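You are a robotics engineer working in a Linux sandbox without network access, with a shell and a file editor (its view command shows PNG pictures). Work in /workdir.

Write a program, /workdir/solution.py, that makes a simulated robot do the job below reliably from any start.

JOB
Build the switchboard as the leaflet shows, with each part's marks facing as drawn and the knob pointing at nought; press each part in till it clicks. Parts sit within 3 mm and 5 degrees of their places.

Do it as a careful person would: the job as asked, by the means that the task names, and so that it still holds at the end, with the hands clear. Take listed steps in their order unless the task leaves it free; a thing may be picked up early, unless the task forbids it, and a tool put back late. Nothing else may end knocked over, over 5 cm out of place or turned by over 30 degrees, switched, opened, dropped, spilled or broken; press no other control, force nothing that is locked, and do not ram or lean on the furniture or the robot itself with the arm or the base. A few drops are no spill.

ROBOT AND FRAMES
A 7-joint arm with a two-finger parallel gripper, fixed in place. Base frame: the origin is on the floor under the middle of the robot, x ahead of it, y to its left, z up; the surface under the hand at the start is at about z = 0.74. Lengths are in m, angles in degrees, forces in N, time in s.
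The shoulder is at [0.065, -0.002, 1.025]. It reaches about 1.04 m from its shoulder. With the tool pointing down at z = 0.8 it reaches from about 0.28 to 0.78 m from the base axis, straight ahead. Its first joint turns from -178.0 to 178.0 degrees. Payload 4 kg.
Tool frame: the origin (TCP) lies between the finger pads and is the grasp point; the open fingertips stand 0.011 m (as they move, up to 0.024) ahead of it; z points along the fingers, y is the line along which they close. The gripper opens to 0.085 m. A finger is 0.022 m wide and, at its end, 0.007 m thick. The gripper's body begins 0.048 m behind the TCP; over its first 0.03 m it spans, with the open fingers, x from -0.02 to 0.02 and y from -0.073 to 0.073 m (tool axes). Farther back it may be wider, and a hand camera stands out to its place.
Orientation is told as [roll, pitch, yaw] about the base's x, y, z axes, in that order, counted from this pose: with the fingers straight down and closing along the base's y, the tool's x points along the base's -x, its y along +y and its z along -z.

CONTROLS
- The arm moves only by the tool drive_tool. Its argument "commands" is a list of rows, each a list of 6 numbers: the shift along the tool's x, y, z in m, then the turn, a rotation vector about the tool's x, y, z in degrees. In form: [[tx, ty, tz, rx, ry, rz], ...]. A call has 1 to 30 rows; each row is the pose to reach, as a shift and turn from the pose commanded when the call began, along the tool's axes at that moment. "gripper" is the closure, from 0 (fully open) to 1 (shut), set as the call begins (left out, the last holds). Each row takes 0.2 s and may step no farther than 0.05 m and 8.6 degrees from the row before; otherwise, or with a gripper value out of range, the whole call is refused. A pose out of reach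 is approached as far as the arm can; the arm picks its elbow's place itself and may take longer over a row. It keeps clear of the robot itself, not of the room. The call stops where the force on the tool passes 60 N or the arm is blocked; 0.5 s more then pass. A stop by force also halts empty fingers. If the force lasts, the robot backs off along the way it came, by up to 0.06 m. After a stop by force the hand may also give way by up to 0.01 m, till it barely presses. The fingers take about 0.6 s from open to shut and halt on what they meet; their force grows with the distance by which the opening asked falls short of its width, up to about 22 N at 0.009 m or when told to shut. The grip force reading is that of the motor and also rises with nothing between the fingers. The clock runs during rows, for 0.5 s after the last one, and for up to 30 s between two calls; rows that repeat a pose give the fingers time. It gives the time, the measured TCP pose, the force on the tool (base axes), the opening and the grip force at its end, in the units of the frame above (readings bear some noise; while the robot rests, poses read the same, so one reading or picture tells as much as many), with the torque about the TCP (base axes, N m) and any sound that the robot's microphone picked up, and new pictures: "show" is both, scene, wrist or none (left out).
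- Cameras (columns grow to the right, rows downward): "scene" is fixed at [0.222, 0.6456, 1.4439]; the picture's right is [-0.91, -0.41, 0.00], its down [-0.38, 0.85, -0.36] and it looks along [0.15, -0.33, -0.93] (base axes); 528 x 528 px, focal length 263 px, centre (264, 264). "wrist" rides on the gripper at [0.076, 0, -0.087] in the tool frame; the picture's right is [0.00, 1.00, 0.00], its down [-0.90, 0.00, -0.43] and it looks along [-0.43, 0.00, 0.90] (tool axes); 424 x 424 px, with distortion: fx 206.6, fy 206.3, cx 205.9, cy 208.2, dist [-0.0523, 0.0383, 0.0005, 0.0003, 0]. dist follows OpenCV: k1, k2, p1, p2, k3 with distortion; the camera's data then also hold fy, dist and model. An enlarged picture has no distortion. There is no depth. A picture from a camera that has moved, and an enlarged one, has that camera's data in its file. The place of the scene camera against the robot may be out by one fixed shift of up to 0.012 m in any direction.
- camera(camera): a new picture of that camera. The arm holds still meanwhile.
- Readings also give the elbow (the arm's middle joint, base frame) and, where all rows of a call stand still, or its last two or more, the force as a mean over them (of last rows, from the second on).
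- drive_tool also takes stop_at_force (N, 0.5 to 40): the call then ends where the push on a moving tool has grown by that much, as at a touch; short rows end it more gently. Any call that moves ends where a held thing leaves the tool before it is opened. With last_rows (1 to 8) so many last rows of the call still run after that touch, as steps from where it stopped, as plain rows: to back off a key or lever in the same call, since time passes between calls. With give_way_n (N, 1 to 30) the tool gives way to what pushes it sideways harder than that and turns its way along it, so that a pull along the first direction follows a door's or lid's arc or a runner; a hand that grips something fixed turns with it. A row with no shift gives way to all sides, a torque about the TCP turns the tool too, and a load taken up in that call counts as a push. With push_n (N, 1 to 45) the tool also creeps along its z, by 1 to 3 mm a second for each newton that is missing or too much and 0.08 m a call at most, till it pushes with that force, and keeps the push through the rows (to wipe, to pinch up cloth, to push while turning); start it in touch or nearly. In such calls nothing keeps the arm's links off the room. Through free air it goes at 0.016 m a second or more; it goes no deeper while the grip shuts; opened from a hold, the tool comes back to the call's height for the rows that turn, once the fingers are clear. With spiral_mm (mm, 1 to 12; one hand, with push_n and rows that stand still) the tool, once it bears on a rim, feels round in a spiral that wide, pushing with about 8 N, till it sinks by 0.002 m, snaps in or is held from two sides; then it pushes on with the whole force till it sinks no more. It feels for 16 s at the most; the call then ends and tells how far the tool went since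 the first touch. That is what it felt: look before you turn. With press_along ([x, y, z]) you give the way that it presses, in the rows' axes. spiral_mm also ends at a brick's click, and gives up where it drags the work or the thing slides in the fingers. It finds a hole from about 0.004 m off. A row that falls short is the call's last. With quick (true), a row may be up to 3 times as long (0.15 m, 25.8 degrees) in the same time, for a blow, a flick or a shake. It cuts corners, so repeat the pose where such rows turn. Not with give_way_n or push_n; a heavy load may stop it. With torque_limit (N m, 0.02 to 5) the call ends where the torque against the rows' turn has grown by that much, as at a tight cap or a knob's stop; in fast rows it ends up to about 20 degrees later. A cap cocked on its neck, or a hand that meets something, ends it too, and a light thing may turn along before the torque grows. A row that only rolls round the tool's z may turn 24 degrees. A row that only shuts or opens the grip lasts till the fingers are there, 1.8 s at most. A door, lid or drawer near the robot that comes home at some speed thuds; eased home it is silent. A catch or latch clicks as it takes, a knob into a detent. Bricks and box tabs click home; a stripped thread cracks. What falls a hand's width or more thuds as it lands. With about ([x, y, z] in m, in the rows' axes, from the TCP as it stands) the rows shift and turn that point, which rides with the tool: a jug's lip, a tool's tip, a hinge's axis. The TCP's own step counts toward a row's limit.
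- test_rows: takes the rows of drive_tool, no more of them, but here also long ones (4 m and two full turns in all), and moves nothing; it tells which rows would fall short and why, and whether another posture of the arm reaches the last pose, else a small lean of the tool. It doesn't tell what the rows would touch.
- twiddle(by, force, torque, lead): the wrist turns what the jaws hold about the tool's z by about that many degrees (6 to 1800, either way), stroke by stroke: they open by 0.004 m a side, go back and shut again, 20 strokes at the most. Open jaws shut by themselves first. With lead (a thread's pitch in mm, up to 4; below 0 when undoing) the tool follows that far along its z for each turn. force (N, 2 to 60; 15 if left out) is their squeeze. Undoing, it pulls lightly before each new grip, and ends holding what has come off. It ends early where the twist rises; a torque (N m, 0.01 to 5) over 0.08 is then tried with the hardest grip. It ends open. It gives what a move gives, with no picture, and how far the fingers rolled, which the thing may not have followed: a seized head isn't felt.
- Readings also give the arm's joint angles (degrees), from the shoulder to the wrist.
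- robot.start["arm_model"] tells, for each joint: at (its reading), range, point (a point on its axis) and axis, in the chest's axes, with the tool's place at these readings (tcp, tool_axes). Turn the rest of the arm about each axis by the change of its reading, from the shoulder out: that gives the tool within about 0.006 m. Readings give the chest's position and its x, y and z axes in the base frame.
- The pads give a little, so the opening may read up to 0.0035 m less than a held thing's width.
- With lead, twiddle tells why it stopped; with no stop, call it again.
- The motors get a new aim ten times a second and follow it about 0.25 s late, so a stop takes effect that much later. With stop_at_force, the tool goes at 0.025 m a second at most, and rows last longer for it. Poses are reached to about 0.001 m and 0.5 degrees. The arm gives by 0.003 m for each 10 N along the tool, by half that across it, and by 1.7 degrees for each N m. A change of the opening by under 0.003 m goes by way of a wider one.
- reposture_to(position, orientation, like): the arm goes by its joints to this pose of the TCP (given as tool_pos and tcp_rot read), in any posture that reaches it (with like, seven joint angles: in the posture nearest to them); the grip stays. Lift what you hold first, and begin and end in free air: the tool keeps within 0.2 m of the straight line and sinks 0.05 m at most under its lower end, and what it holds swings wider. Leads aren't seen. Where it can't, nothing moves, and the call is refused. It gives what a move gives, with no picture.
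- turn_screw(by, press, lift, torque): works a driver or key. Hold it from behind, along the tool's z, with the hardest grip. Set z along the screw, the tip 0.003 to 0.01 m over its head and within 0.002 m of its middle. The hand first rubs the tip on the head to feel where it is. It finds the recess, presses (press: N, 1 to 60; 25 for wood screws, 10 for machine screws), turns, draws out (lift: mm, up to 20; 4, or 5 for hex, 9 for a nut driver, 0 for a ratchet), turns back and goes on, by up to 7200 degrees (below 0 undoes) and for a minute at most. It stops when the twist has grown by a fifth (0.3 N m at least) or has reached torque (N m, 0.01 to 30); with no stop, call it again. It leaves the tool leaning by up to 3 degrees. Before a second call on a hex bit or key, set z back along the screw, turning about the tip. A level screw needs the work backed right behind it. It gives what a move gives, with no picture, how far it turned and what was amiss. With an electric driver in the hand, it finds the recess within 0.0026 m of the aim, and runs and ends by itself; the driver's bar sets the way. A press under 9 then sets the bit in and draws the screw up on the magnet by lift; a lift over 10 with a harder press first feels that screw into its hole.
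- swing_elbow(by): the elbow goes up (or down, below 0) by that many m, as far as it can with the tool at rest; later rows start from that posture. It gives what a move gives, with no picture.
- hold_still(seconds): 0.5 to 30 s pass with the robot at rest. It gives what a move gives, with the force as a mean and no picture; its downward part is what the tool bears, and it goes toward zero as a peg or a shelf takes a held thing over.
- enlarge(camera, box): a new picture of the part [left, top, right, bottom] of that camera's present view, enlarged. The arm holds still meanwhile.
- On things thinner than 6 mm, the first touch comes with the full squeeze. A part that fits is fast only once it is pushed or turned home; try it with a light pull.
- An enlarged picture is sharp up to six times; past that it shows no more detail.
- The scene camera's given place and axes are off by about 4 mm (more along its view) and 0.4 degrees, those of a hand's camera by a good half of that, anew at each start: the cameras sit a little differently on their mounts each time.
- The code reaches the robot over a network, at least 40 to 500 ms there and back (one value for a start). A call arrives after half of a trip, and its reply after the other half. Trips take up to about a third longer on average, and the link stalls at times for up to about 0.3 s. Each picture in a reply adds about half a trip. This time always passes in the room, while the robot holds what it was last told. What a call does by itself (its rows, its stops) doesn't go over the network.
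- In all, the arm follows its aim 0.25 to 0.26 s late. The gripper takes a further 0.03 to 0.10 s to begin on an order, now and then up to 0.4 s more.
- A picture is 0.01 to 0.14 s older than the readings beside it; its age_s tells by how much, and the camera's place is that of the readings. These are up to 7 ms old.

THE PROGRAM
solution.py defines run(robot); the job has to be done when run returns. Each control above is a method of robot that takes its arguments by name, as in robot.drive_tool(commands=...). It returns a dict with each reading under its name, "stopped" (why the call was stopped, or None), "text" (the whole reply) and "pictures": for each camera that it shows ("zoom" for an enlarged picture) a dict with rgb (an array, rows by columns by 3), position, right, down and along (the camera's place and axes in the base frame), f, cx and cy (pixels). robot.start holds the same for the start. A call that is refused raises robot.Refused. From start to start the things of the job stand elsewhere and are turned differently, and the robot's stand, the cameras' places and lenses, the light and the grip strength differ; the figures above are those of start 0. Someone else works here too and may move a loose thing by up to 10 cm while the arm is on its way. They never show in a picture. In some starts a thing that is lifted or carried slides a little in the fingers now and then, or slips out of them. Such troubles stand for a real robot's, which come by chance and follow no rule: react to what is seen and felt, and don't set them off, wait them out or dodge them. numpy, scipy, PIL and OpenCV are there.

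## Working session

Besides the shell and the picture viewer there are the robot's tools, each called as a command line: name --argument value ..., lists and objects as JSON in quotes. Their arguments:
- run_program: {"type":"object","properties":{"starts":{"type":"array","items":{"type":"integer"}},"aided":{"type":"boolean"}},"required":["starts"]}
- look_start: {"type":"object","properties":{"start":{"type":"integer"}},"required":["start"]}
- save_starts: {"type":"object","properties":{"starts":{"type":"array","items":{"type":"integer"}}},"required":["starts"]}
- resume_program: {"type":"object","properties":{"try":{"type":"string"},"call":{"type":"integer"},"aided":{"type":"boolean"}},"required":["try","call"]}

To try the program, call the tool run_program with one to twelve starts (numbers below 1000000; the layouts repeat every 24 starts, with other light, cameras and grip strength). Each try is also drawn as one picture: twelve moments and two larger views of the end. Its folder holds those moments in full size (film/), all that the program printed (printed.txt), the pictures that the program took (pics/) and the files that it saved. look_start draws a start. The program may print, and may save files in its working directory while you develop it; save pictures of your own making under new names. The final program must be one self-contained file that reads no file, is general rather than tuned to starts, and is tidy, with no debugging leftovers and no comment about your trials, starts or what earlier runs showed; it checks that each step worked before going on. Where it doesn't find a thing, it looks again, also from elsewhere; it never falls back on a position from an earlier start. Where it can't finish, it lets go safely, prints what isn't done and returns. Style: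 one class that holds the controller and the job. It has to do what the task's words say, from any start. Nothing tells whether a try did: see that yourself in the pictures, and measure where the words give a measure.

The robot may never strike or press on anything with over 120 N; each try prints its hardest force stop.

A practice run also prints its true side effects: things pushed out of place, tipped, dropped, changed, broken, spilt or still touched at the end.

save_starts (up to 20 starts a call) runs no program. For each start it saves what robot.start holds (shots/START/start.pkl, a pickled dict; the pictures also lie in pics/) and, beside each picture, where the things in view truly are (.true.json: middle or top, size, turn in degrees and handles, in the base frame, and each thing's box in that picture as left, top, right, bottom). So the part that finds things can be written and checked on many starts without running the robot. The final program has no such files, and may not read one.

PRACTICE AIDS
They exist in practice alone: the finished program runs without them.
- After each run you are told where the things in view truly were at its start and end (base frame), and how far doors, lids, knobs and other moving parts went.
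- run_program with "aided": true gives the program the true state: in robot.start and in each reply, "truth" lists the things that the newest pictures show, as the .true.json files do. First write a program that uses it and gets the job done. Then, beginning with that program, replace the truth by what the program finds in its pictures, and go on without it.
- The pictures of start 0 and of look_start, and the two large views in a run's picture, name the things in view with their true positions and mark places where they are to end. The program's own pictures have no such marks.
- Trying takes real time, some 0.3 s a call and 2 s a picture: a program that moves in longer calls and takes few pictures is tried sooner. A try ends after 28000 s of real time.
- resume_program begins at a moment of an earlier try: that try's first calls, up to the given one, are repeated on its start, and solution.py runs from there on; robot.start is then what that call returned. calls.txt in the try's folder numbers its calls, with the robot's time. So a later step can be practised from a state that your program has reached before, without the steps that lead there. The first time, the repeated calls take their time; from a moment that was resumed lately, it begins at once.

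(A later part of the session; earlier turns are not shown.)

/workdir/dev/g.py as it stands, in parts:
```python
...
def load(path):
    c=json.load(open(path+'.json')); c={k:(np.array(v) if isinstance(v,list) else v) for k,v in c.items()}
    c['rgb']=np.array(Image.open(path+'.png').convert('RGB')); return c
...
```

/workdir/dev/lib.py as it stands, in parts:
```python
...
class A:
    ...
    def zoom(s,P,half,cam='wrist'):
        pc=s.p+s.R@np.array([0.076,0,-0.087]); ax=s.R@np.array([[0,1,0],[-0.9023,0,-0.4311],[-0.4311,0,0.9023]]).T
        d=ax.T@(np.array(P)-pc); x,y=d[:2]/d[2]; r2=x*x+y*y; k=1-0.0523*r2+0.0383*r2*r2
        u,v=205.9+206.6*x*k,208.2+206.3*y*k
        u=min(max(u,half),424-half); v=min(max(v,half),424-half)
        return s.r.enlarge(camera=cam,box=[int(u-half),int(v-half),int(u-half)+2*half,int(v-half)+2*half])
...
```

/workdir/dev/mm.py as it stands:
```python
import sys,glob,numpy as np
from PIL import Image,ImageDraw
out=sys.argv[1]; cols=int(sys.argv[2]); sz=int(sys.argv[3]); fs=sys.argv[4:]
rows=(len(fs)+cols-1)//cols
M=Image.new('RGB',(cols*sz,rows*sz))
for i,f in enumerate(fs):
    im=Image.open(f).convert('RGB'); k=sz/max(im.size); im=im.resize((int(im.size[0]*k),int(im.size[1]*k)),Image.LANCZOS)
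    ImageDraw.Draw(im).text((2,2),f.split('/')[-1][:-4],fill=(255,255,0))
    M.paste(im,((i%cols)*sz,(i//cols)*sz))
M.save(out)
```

View /workdir/dev/a.png

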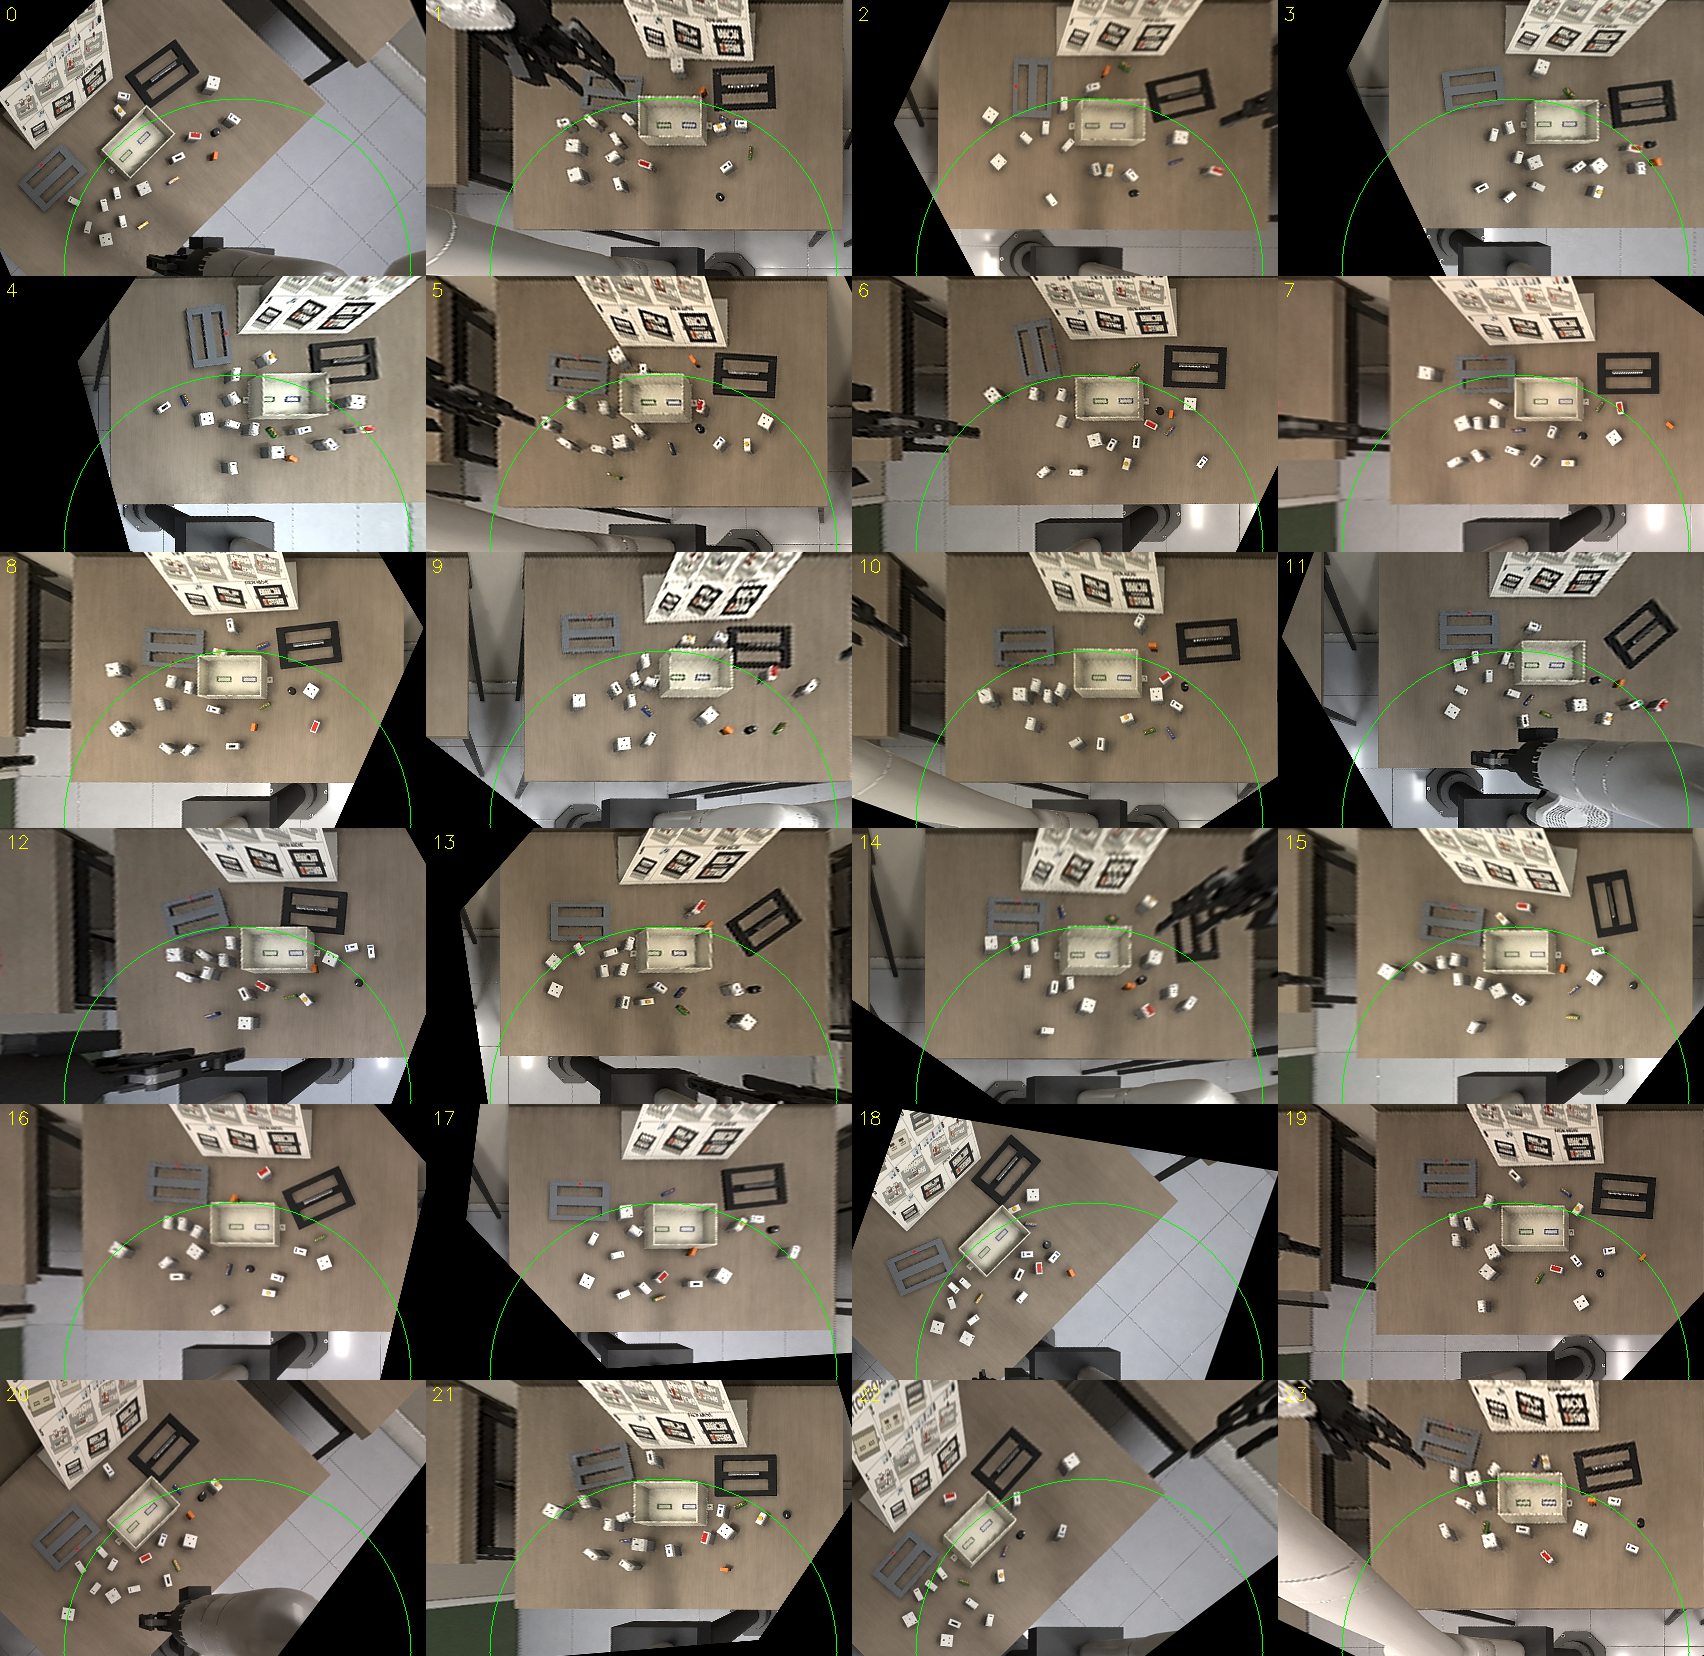

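```bash
cd /workdir
mkdir -p src; cat > src/0_head.py <<'E'
"""Builds the switchboard of the leaflet: terminals, grid frame, modules, carrier, knob, cover.

Poses are 4x4 matrices in the base frame.  A part's own frame has its origin in the middle of
its foot, z up and y toward the edge that the leaflet draws at the top.
"""
from types import SimpleNamespace

import cv2
import numpy as np
from scipy.ndimage import map_coordinates
from scipy.optimize import least_squares
from scipy.spatial.transform import Rotation

MM = 0.001
TOOL_DOWN = np.diag([-1.0, 1.0, -1.0, 1.0])


def shift(x=0.0, y=0.0, z=0.0):
    pose = np.eye(4)
    pose[:3, 3] = x, y, z
    return pose


def turn(x=0.0, y=0.0, z=0.0):
    """The turn by a rotation vector in degrees."""
    pose = np.eye(4)
    pose[:3, :3] = cv2.Rodrigues(np.radians([x, y, z]))[0]
    return pose


def as_row(pose):
    """A pose as its shift and its rotation vector in degrees."""
    return np.r_[pose[:3, 3], Rotation.from_matrix(pose[:3, :3]).as_rotvec(degrees=True)]


def from_row(row):
    return shift(*row[:3]) @ turn(*row[3:])


def inverse(pose):
    return np.linalg.inv(pose)


def apply(pose, points):
    return np.asarray(points, float) @ pose[:3, :3].T + pose[:3, 3]


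def yaw_of(pose):
    return np.degrees(np.arctan2(pose[1, 0], pose[0, 0]))


def wrap(angle, period=360.0):
    return (angle + period / 2) % period - period / 2


E
cat > src/2_arm.py <<'E'
    # ------------------------------------------------------------------ arm

    def read(self, reply):
        self.reply = reply
        self.tool = shift(*reply["tool_pos"])
        self.tool[:3, :3] = Rotation.from_euler("xyz", reply["tcp_rot"], degrees=True).as_matrix()
        self.tool = self.tool @ TOOL_DOWN
        self.width = reply["grip_width"]
        self.force = np.array(reply["contact_force"])
        return reply

    def load_arm_model(self, start):
        model = start["arm_model"]
        chest = shift(*start["chest position"])
        chest[:3, :3] = np.transpose(start["chest axes"])
        axes = np.array(model["axis"]) @ chest[:3, :3].T
        tool = shift(*model["tcp"])
        tool[:3, :3] = Rotation.from_matrix(np.transpose(model["tool_axes"])).as_matrix()
        self.arm = SimpleNamespace(
            at=np.radians(model["at"]), points=apply(chest, model["point"]), tool=chest @ tool,
            axes=axes / np.linalg.norm(axes, axis=1, keepdims=True))
        self.hub = self.arm.points[0, :2]

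    def forward(self, joints):
        """The tool's pose and the Jacobian at these joint angles (radians)."""
        pose, points, axes = np.eye(4), [], []
        for point, axis, angle in zip(self.arm.points, self.arm.axes, joints - self.arm.at):
            points.append(apply(pose, point))
            axes.append(pose[:3, :3] @ axis)
            link = turn(*np.degrees(axis * angle))
            link[:3, 3] = point - link[:3, :3] @ point
            pose = pose @ link
        pose = pose @ self.arm.tool
        return pose, np.vstack([np.cross(axes, pose[:3, 3] - points).T, np.transpose(axes)])

    def posture(self, pose):
        """Elbow-up joint angles (degrees) that reach the pose with room to spare, or None."""
        bearing, _, _, twist, _, _ = self.polar(pose)
        joints = np.radians([-bearing, 50, 0, 70, 0, 60, twist])
        weight = np.array([1, 1, 1, 0.3, 0.3, 0.3])
        for _ in range(25):
            now, jacobian = self.forward(joints)
            error = weight * np.r_[pose[:3, 3] - now[:3, 3],
                                   cv2.Rodrigues(pose[:3, :3] @ now[:3, :3].T)[0].ravel()]
            if np.linalg.norm(error) < 0.5 * MM:
                joints = np.degrees(joints)
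                fits = ELBOW[0] < joints[3] < ELBOW[1] and np.all(abs(joints) < JOINT_ROOM)
                return joints if fits else None
            jacobian = weight[:, None] * jacobian
            jacobian[:, 2] *= 0.2
            step = jacobian.T @ np.linalg.solve(jacobian @ jacobian.T + 1e-4 * np.eye(6), error)
            step[2] *= 0.2
            joints = joints + step * min(1.0, 0.4 / abs(step).max())
            joints[3] = max(joints[3], 0.1)
        return None

    def polar(self, pose):
        """A tool pose as bearing, radius, height, twist and lean (sideways, inward).

        At a twist of 0 the hand camera is on the far side and the last joint in mid range.
        """
        x, y = pose[:2, 3] - self.hub
        bearing = np.degrees(np.arctan2(y, x))
        local = turn(z=-bearing) @ pose
        axis = np.cross([0, 0, -1], local[:3, 2])
        lean = np.degrees(axis / np.sinc(np.arccos(np.clip(-local[2, 2], -1, 1)) / np.pi))
        twist = yaw_of(turn(*-lean) @ local)
        return np.array([bearing, np.hypot(x, y), pose[2, 3], twist, lean[0], lean[1]])

    def from_polar(self, bearing, radius, height, twist, sideways, inward):
        return (shift(*self.hub) @ turn(z=bearing) @ shift(radius, 0, height)
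                @ turn(sideways, inward) @ turn(z=twist + 180) @ TOOL_DOWN)

    def drive(self, poses, **options):
        """Runs through tool poses; ends early, with the reply, where a call is stopped."""
        for first in range(0, len(poses), 30):
            chunk = poses[first:first + 30]
            rows = [as_row(inverse(self.aim) @ pose).tolist() for pose in chunk]
            reply = self.read(self.robot.drive_tool(commands=rows, **options))
            self.aim = chunk[-1]
            miss = as_row(inverse(self.aim) @ self.tool)
            if reply["stopped"] or np.linalg.norm(miss[:3]) > 8 * MM or np.linalg.norm(miss[3:]) > 2:
                self.aim = self.tool
            if reply["stopped"]:
                break
        return reply

    @staticmethod
    def leg(start, goal, step=0.04):
        """Poses along the straight line between two tool poses."""
        row = as_row(inverse(start) @ goal)
        count = int(max(np.linalg.norm(row[:3]) / step, np.linalg.norm(row[3:]) / 7.5)) + 1
        return [start @ from_row(row * (i + 1) / count) for i in range(count)]

    def arc(self, start, goal):
        """Poses that swing round the robot between two tool poses, easing in and out."""
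        first, last = self.polar(start), self.polar(goal)
        for count in range(1, 120):
            share = np.arange(count + 1) / count
            share = share - 0.6 * np.sin(2 * np.pi * share) / (2 * np.pi)
            poses = [self.from_polar(*(first + (last - first) * s)) for s in share]
            steps = np.array([as_row(inverse(a) @ b) for a, b in zip(poses, poses[1:])])
            if (np.linalg.norm(steps[:, :3], axis=1).max() < 0.047
                    and np.linalg.norm(steps[:, 3:], axis=1).max() < 8.2):
                break
        return poses[1:]

    def move(self, goal, step=0.04, **options):
        return self.drive(self.leg(self.aim, goal, step), **options)

    def reposture(self, pose):
        angles = Rotation.from_matrix((pose @ TOOL_DOWN)[:3, :3]).as_euler("xyz", degrees=True)
        self.read(self.robot.reposture_to(position=pose[:3, 3].tolist(), orientation=angles.tolist(),
                                          like=self.posture(pose).tolist()))
        self.aim = pose

E
cat > src/3_cam.py <<'E'
    # ------------------------------------------------------------------ camera

    @staticmethod
    def camera_pose(picture):
        pose = shift(*picture["position"])
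        axes = np.transpose([picture["right"], picture["down"], picture["along"]])
        pose[:3, :3] = Rotation.from_matrix(axes).as_matrix()
        return pose

    def look(self, point, radius):
        """An enlarged picture of the hand camera that shows this much round a point."""
        lens = self.robot.start["pictures"]["wrist"]
        size = lens["rgb"].shape[0]
        x, y, depth = apply(inverse(self.tool @ self.mount), point)
        half = int(np.clip(lens["f"] * radius / depth, size / 12 + 1, size / 2))
        left, top = (int(np.clip(centre + lens["f"] * offset / depth - half, 0, size - 2 * half))
                     for centre, offset in ((lens["cx"], x), (lens["cy"], y)))
        box = [left, top, left + 2 * half, top + 2 * half]
        picture = self.robot.enlarge(camera="wrist", box=box)["pictures"]["zoom"]
        told = self.camera_pose(picture)
        return SimpleNamespace(rgb=np.asarray(picture["rgb"], np.float32), told=told, tool=self.tool,
                               pose=told @ self.mount_error, f=picture["f"],
                               centre=np.array([picture["cx"], picture["cy"]]) - 0.5)

    @staticmethod
    def project(view, points, camera=None):
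        local = apply(inverse(view.pose if camera is None else camera), points)
        return view.centre + view.f * local[..., :2] / np.maximum(local[..., 2:], 1e-3)

    def viewpoint(self, point, distance, twist=0.0, lean=None):
        """A tool pose from which the camera looks down on a point, clear of the fingers."""
        x, y = point[:2] - self.hub
        sight = np.array([-np.sin(SIGHT), 0, np.cos(SIGHT)])
        for outward in np.arange(0, 60, 4) if lean is None else [lean]:
            pose = self.from_polar(np.degrees(np.arctan2(y, x)), 0, 0, twist, 0, -outward)
            pose[:3, 3] = point - pose[:3, :3] @ (distance * sight + self.mount[:3, 3])
            if self.posture(pose) is not None:
                return pose
        return None

E
cat > src/1_class.py <<'E'
ELBOW = (22, 141)
JOINT_ROOM = np.array([170, 120, 120, 145, 150, 112, 160])
SIGHT = np.radians(8)


class Switchboard:
    def __init__(self, robot):
        self.robot = robot
        self.read(robot.start)
        self.aim = self.tool
        self.load_arm_model(robot.start)
        self.mount = inverse(self.tool) @ self.camera_pose(robot.start["pictures"]["wrist"])
        self.mount_error = np.eye(4)

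E
cat > dev/e2.py <<'E'

def run(robot):
    s=Switchboard(robot)
    P=np.array([0.62,0.12,0.76])
    s.reposture(s.viewpoint(P,0.5)); print(s.reply['clock'],s.reply['joint angles'])
    v=s.look(P,0.45)
    X,Y=np.meshgrid(np.arange(0.3,0.95,.002),np.arange(-0.4,0.7,.002),indexing='ij')
    uv=s.project(v,np.dstack([X,Y,np.full_like(X,0.785)])).astype('f4')
    im=cv2.remap(v.rgb,uv[...,0],uv[...,1],cv2.INTER_LINEAR); g=im[...,1]
    m=(g>1.35*np.median(g[g>0])).astype('u1')
    best=None
    for c in cv2.findContours(m,cv2.RETR_EXTERNAL,cv2.CHAIN_APPROX_SIMPLE)[0]:
        f=np.zeros_like(m); cv2.drawContours(f,[c],0,1,-1); f=cv2.morphologyEx(f,cv2.MORPH_OPEN,cv2.getStructuringElement(cv2.MORPH_ELLIPSE,(31,31)))
        if not f.any(): continue
        (u,w),(a,b),ang=cv2.minAreaRect(cv2.findNonZero(f)); e=abs(max(a,b)-118)+abs(min(a,b)-76)
        if best is None or e<best[0]: best=(e,0.3+w*.002,-0.4+u*.002,90-(ang if a>b else ang+90))
    yaw=wrap(best[3]+70,180)-70
    B=shift(best[1],best[2],0.74)@turn(z=yaw); print('box',best,yaw)
    C=apply(B,[0,0,0.03])
    for tw,lean,d in ((0,0,0.3),(-90,0,0.3),(0,25,0.28),(90,0,0.3),(0,-12,0.26)):
        T=s.viewpoint(C,d,tw,lean)
        if T is None: print('no',tw,lean); continue
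        s.drive(s.arc(s.aim,T)); s.look(C,0.15)
    for x,y in ((-0.14,-0.18),(-0.42,-0.18),(-0.42,0.16),(-0.14,0.16),(0.14,0.16),(0.42,0.16),(0.42,-0.18),(0.14,-0.18)):
        P=apply(B,[x,y,0.02]); T=s.viewpoint(P,0.40)
        s.drive(s.arc(s.aim,T)); s.look(P,0.21)
        print(np.round(s.polar(T)[[0,1,2,5]],2),np.round(s.reply['joint angles']),np.round(np.linalg.norm((s.tool-T)[:3,3])*1e3,1))
E
cat src/*.py dev/e2.py > solution.py
```

```text
(no output)
```

run_program --starts '[0,2]'

```text
start 0: the program crashed; ended at 26 s after 12 calls; force stops 0; side effects: none; picture: runs/010_start0/film.png
truly, at the start (base frame, m): green earth terminal middle [0.252, 0.391, 0.748], turned 124.0 degrees; blue neutral terminal middle [0.428, 0.273, 0.748], turned 122.0 degrees; grid frame middle [0.439, 0.744, 0.745], turned -47.0 degrees; socket module middle [0.197, 0.538, 0.757], turned -169.0 degrees; rocker switch middle [0.342, 0.659, 0.759], turned -26.0 degrees; rocker switch middle [0.327, 0.544, 0.759], turned -78.0 degrees; fan regulator middle [0.391, 0.395, 0.762], turned -156.0 degrees; rocker switch middle [0.373, 0.497, 0.759], turned 103.0 degrees; rocker switch middle [0.244, 0.606, 0.759], turned 77.0 degrees; fuse module middle [0.509, 0.266, 0.757], turned 25.0 degrees; red indicator middle [0.59, 0.204, 0.759], turned 175.0 degrees; bell push middle [0.685, 0.487, 0.76], turned -49.0 degrees; usb module middle [0.655, 0.057, 0.757], turned 144.0 degrees; usb module middle [0.742, 0.472, 0.757], turned -13.0 degrees; rocker switch middle [0.265, 0.474, 0.759], turned 102.0 degrees; socket module middle [0.792, 0.135, 0.757], turned -103.0 degrees
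truly, at the end (base frame, m): green earth terminal middle [0.252, 0.391, 0.748], turned 124.0 degrees; blue neutral terminal middle [0.428, 0.273, 0.748], turned 122.0 degrees; grid frame middle [0.439, 0.744, 0.745], turned -47.0 degrees; socket module middle [0.197, 0.538, 0.757], turned -169.0 degrees; rocker switch middle [0.342, 0.659, 0.759], turned -26.0 degrees; rocker switch middle [0.327, 0.544, 0.759], turned -78.0 degrees; fan regulator middle [0.391, 0.395, 0.762], turned -156.0 degrees; rocker switch middle [0.373, 0.497, 0.759], turned 103.0 degrees; rocker switch middle [0.244, 0.606, 0.759], turned 77.0 degrees; fuse module middle [0.509, 0.266, 0.757], turned 25.0 degrees; red indicator middle [0.59, 0.204, 0.759], turned 175.0 degrees; bell push middle [0.685, 0.487, 0.76], turned -49.0 degrees; usb module middle [0.655, 0.057, 0.757], turned 144.0 degrees; usb module middle [0.742, 0.472, 0.757], turned -13.0 degrees; rocker switch middle [0.265, 0.474, 0.759], turned 102.0 degrees; socket module middle [0.792, 0.135, 0.757], turned -103.0 degrees
5.9 [12.3, 30.7, 1.1, 42.9, -0.8, 102.4, 0.6]
box (81.57003021240234, 0.5494999542236328, 0.42950006103515626, -45.0) -45.0
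no 0 -12
[56.71  0.46  1.07  0.  ] [ 43.  22. -22.  76.   8.  83.  -7.] 1.1
Traceback (most recent call last):
  File "solution.py", line 251, in run
    s.drive(s.arc(s.aim,T)); s.look(P,0.21)
            ~~~~~^^^^^^^^^
  File "solution.py", line 166, in arc
    first, last = self.polar(start), self.polar(goal)
                                     ~~~~~~~~~~^^^^^^
  File "solution.py", line 131, in polar
    x, y = pose[:2, 3] - self.hub
           ~~~~^^^^^^^
TypeError: 'NoneType' object is not subscriptable

start 2: the program ran to its end; ended at 52 s after 28 calls; force stops 0; side effects: none; picture: runs/010_start2/film.png
truly, at the start (base frame, m): green earth terminal middle [0.874, -0.125, 0.748], turned 56.0 degrees; blue neutral terminal middle [0.505, -0.329, 0.748], turned 111.0 degrees; grid frame middle [0.792, 0.239, 0.745], turned -1.0 degrees; socket module middle [0.667, 0.406, 0.757], turned 54.0 degrees; rocker switch middle [0.582, 0.269, 0.759], turned -43.0 degrees; rocker switch middle [0.621, 0.196, 0.759], turned -93.0 degrees; fan regulator middle [0.491, 0.374, 0.762], turned 135.0 degrees; rocker switch middle [0.713, 0.127, 0.759], turned -89.0 degrees; rocker switch middle [0.347, 0.17, 0.759], turned 126.0 degrees; fuse module middle [0.465, 0.0, 0.757], turned 106.0 degrees; red indicator middle [0.46, -0.453, 0.759], turned 163.0 degrees; bell push middle [0.461, -0.047, 0.76], turned -100.0 degrees; usb module middle [0.776, 0.017, 0.757], turned -169.0 degrees; usb module middle [0.443, -0.133, 0.757], turned 133.0 degrees; rocker switch middle [0.556, 0.11, 0.759], turned -132.0 degrees; socket module middle [0.587, -0.318, 0.757], turned 173.0 degrees
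truly, at the end (base frame, m): green earth terminal middle [0.874, -0.125, 0.748], turned 56.0 degrees; blue neutral terminal middle [0.505, -0.329, 0.748], turned 111.0 degrees; grid frame middle [0.792, 0.239, 0.745], turned -1.0 degrees; socket module middle [0.667, 0.406, 0.757], turned 54.0 degrees; rocker switch middle [0.582, 0.269, 0.759], turned -43.0 degrees; rocker switch middle [0.621, 0.196, 0.759], turned -93.0 degrees; fan regulator middle [0.491, 0.374, 0.762], turned 135.0 degrees; rocker switch middle [0.713, 0.127, 0.759], turned -89.0 degrees; rocker switch middle [0.347, 0.17, 0.759], turned 126.0 degrees; fuse module middle [0.465, 0.0, 0.757], turned 106.0 degrees; red indicator middle [0.46, -0.453, 0.759], turned 163.0 degrees; bell push middle [0.461, -0.047, 0.76], turned -100.0 degrees; usb module middle [0.776, 0.017, 0.757], turned -169.0 degrees; usb module middle [0.443, -0.133, 0.757], turned 133.0 degrees; rocker switch middle [0.556, 0.11, 0.759], turned -132.0 degrees; socket module middle [0.587, -0.318, 0.757], turned 173.0 degrees
9.0 [10.9, 30.5, -2.8, 43.3, 1.6, 101.9, -0.8]
box (3.0, 0.645, -0.04600000000000004, -90.0) -90.0
[13.1   0.4   1.07  0.  ] [ 8. 12. -6. 89.  1. 79. -1.] 0.8
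[42.74  0.53  1.07  0.  ] [ 34.  32. -16.  59.   8.  90.  -6.] 0.9
[ 26.67   0.73   1.05 -16.  ] [ 25.  54. -10.  22.   9.  88.  -2.] 0.7
[  7.21   0.67   1.06 -12.  ] [ 4. 44. -8. 40.  6. 84. -2.] 1.0
[-14.     0.68   1.06 -12.  ] [-15.  48.  -3.  33.   2.  88.  -0.] 0.5
[-32.01   0.75   1.04 -20.  ] [-32.  54.   0.  25.   0.  81.  -0.] 1.5
[-48.99   0.6    1.07   0.  ] [-49.  43.  -0.  39.   0.  98.   0.] 0.6
[-24.64   0.43   1.07   0.  ] [-31.  16.  -8.  83.   2.  81.  -2.] 0.9
```

```bash
ls /workdir/runs
```

```text
002_start1
004_start10
005_start10
006_start10
007_start10
008_start10
009_start10
010_start0
010_start2
```

```bash
cd /workdir; python3 dev/mm.py dev/a.png 4 400 $(ls runs/010_start0/pics/*zoom.png | head -1) $(ls runs/010_start0/pics/*zoom.png | tail -1) $(ls runs/010_start2/pics/*zoom.png | head -2) $(ls runs/010_start2/pics/*zoom.png | tail -8)
```

```text
(no output)
```

View /workdir/dev/a.png

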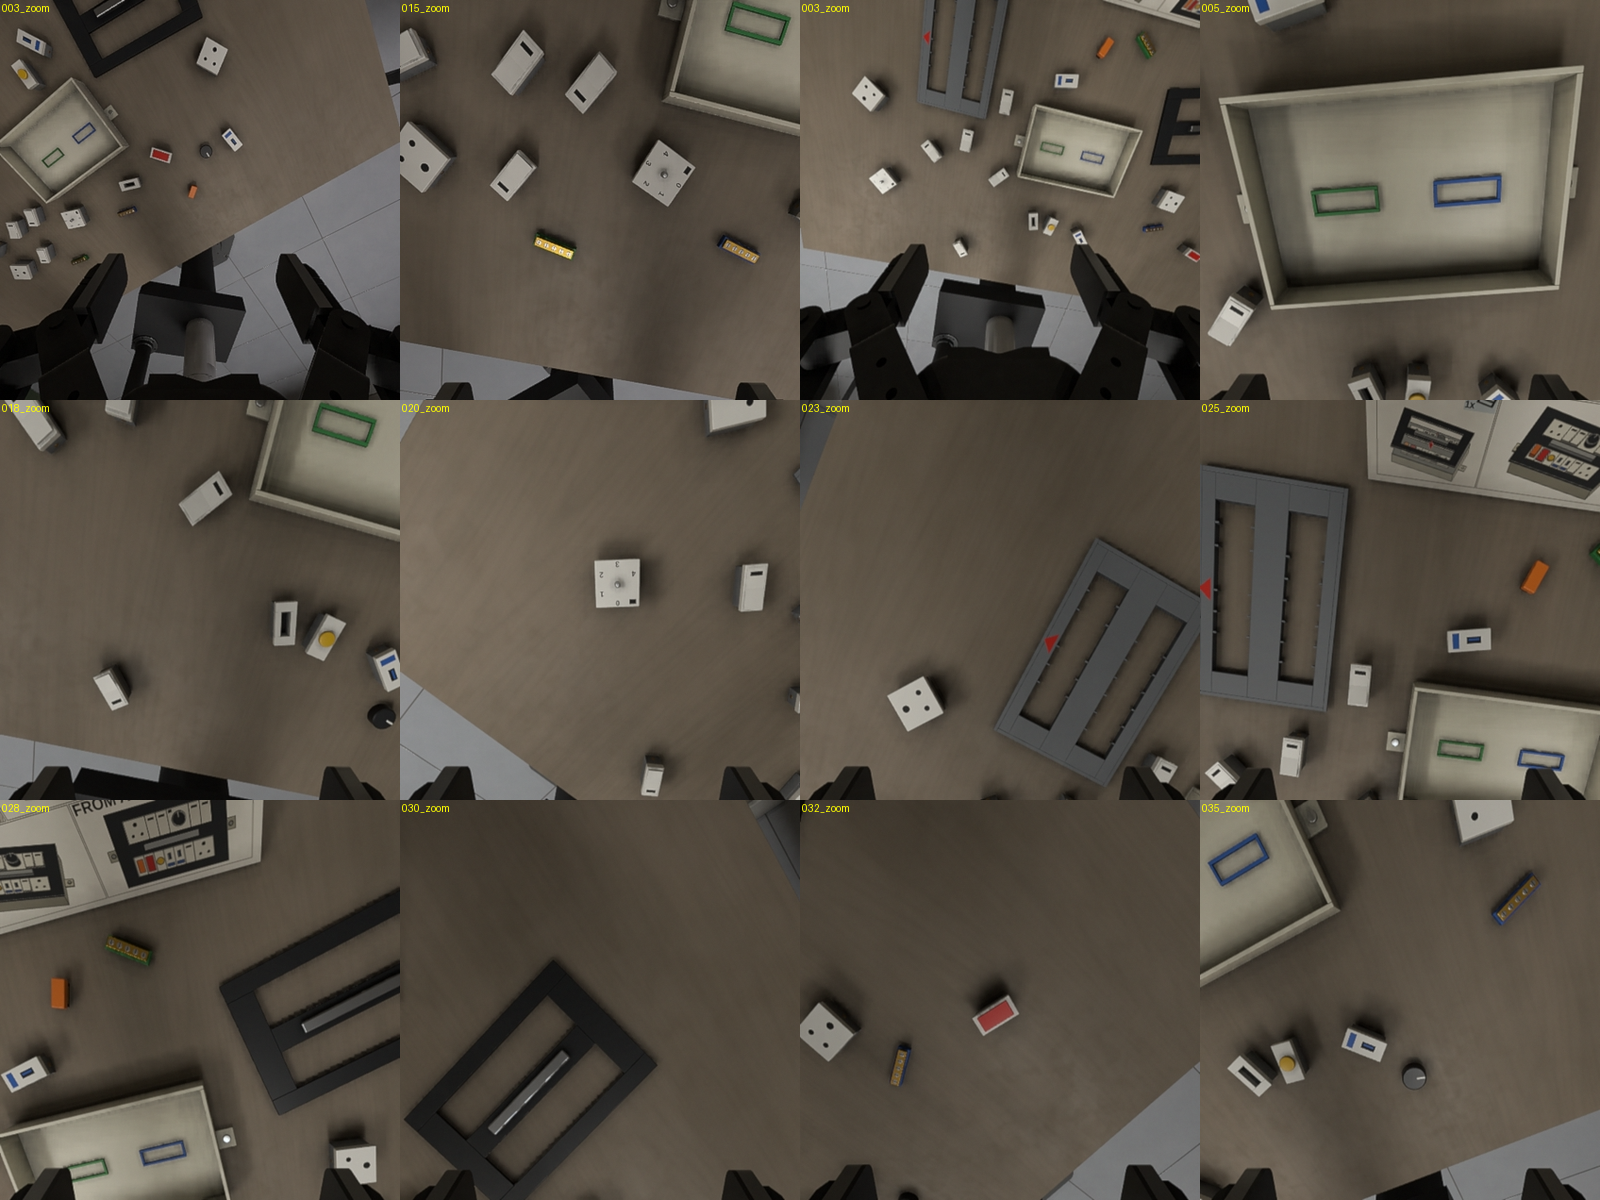

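```bash
cd /workdir; cat > dev/off.py <<'E'
"""offline helpers: build a Switchboard without robot, load views of a run"""
import glob,json,pickle,sys,re
from PIL import Image
exec(''.join(open(f).read() for f in sorted(glob.glob('/workdir/src/*.py'))))
def board(start):
    return Switchboard(SimpleNamespace(start=pickle.load(open(f'/workdir/shots/{start%24}/start.pkl','rb'))))
def view(s,f,width=0.085):
    c=json.load(open(f[:-4]+'.json')); c['rgb']=np.array(Image.open(f).convert('RGB'))
    s.tool=s.camera_pose(c)@inverse(s.mount); s.width=width
    return s.as_view(c)
def truth(start):
    return json.load(open(f'/workdir/shots/{start%24}/pics/000_scene.true.json'))['things']
PAL=np.array([[110,80,50],[255,255,255],[0,0,0],[255,0,0],[255,128,0],[255,255,0],[0,200,0],[0,80,255],[255,0,255]],'u1')
def labelpic(v): return PAL[np.log2(np.maximum(v.labels,1)).astype(int)+8*(v.labels==0)]
def grid(ims,cols,sz,out='/workdir/dev/a.png'):
    ims=[cv2.resize(np.clip(i,0,255).astype('u1'),(sz,sz),interpolation=cv2.INTER_AREA) for i in ims]
    ims+=[ims[0]*0]*(-len(ims)%cols)
    Image.fromarray(np.vstack([np.hstack(ims[i:i+cols]) for i in range(0,len(ims),cols)])).save(out)
E
python3 - <<'E'
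import numpy as np,glob,cv2
from PIL import Image
for r in ('010_start0','010_start2','009_start10'):
    f=sorted(glob.glob(f'/workdir/runs/{r}/pics/*zoom.png'))[0]
    im=np.array(Image.open(f).convert('RGB')).astype(float)
    t=np.median(im[:240].reshape(-1,3),0); g=im.sum(2); w=im[:240][g[:240]>np.percentile(g[:240],99.5)].mean(0)
    print(r,t,w,np.round(t/w/(t/w)[1],3))
import pickle
for s in range(24):
    im=pickle.load(open(f'/workdir/shots/{s}/start.pkl','rb'))['pictures']['wrist']['rgb'].astype(float)
    t=np.median(im[130:240,100:320].reshape(-1,3),0); print(s,t,np.round(t/t[1],2),end='; ')
E
```

```text
010_start0 [90. 80. 69.] [173.39882122 168.47544204 161.66404715] [1.093 1.    0.899]
010_start2 [98. 88. 75.] [213.11585366 209.80691057 200.0304878 ] [1.096 1.    0.894]
009_start10 [91. 85. 70.] [161.11163895 158.02137767 136.09026128] [1.05  1.    0.956]
0 [91. 81. 69.] [1.12 1.   0.85]; 1 [87. 78. 66.] [1.12 1.   0.85]; 2 [92. 82. 69.] [1.12 1.   0.84]; 3 [91. 80. 66.] [1.14 1.   0.82]; 4 [100.  91.  79.] [1.1  1.   0.87]; 5 [83. 72. 58.] [1.15 1.   0.81]; 6 [88. 74. 59.] [1.19 1.   0.8 ]; 7 [94. 86. 73.] [1.09 1.   0.85]; 8 [107.  95.  79.] [1.13 1.   0.83]; 9 [91. 81. 69.] [1.12 1.   0.85]; 10 [85. 77. 62.] [1.1  1.   0.81]; 11 [105.  91.  81.] [1.15 1.   0.89]; 12 [102.  90.  79.] [1.13 1.   0.88]; 13 [75. 69. 57.] [1.09 1.   0.83]; 14 [83. 72. 60.] [1.15 1.   0.83]; 15 [103.  89.  72.] [1.16 1.   0.81]; 16 [78. 71. 60.] [1.1  1.   0.85]; 17 [86. 77. 66.] [1.12 1.   0.86]; 18 [103.  93.  82.] [1.11 1.   0.88]; 19 [89. 75. 61.] [1.19 1.   0.81]; 20 [96. 84. 71.] [1.14 1.   0.85]; 21 [95. 84. 74.] [1.13 1.   0.88]; 22 [77. 74. 65.] [1.04 1.   0.88]; 23 [76. 69. 59.] [1.1  1.   0.86]; 
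```

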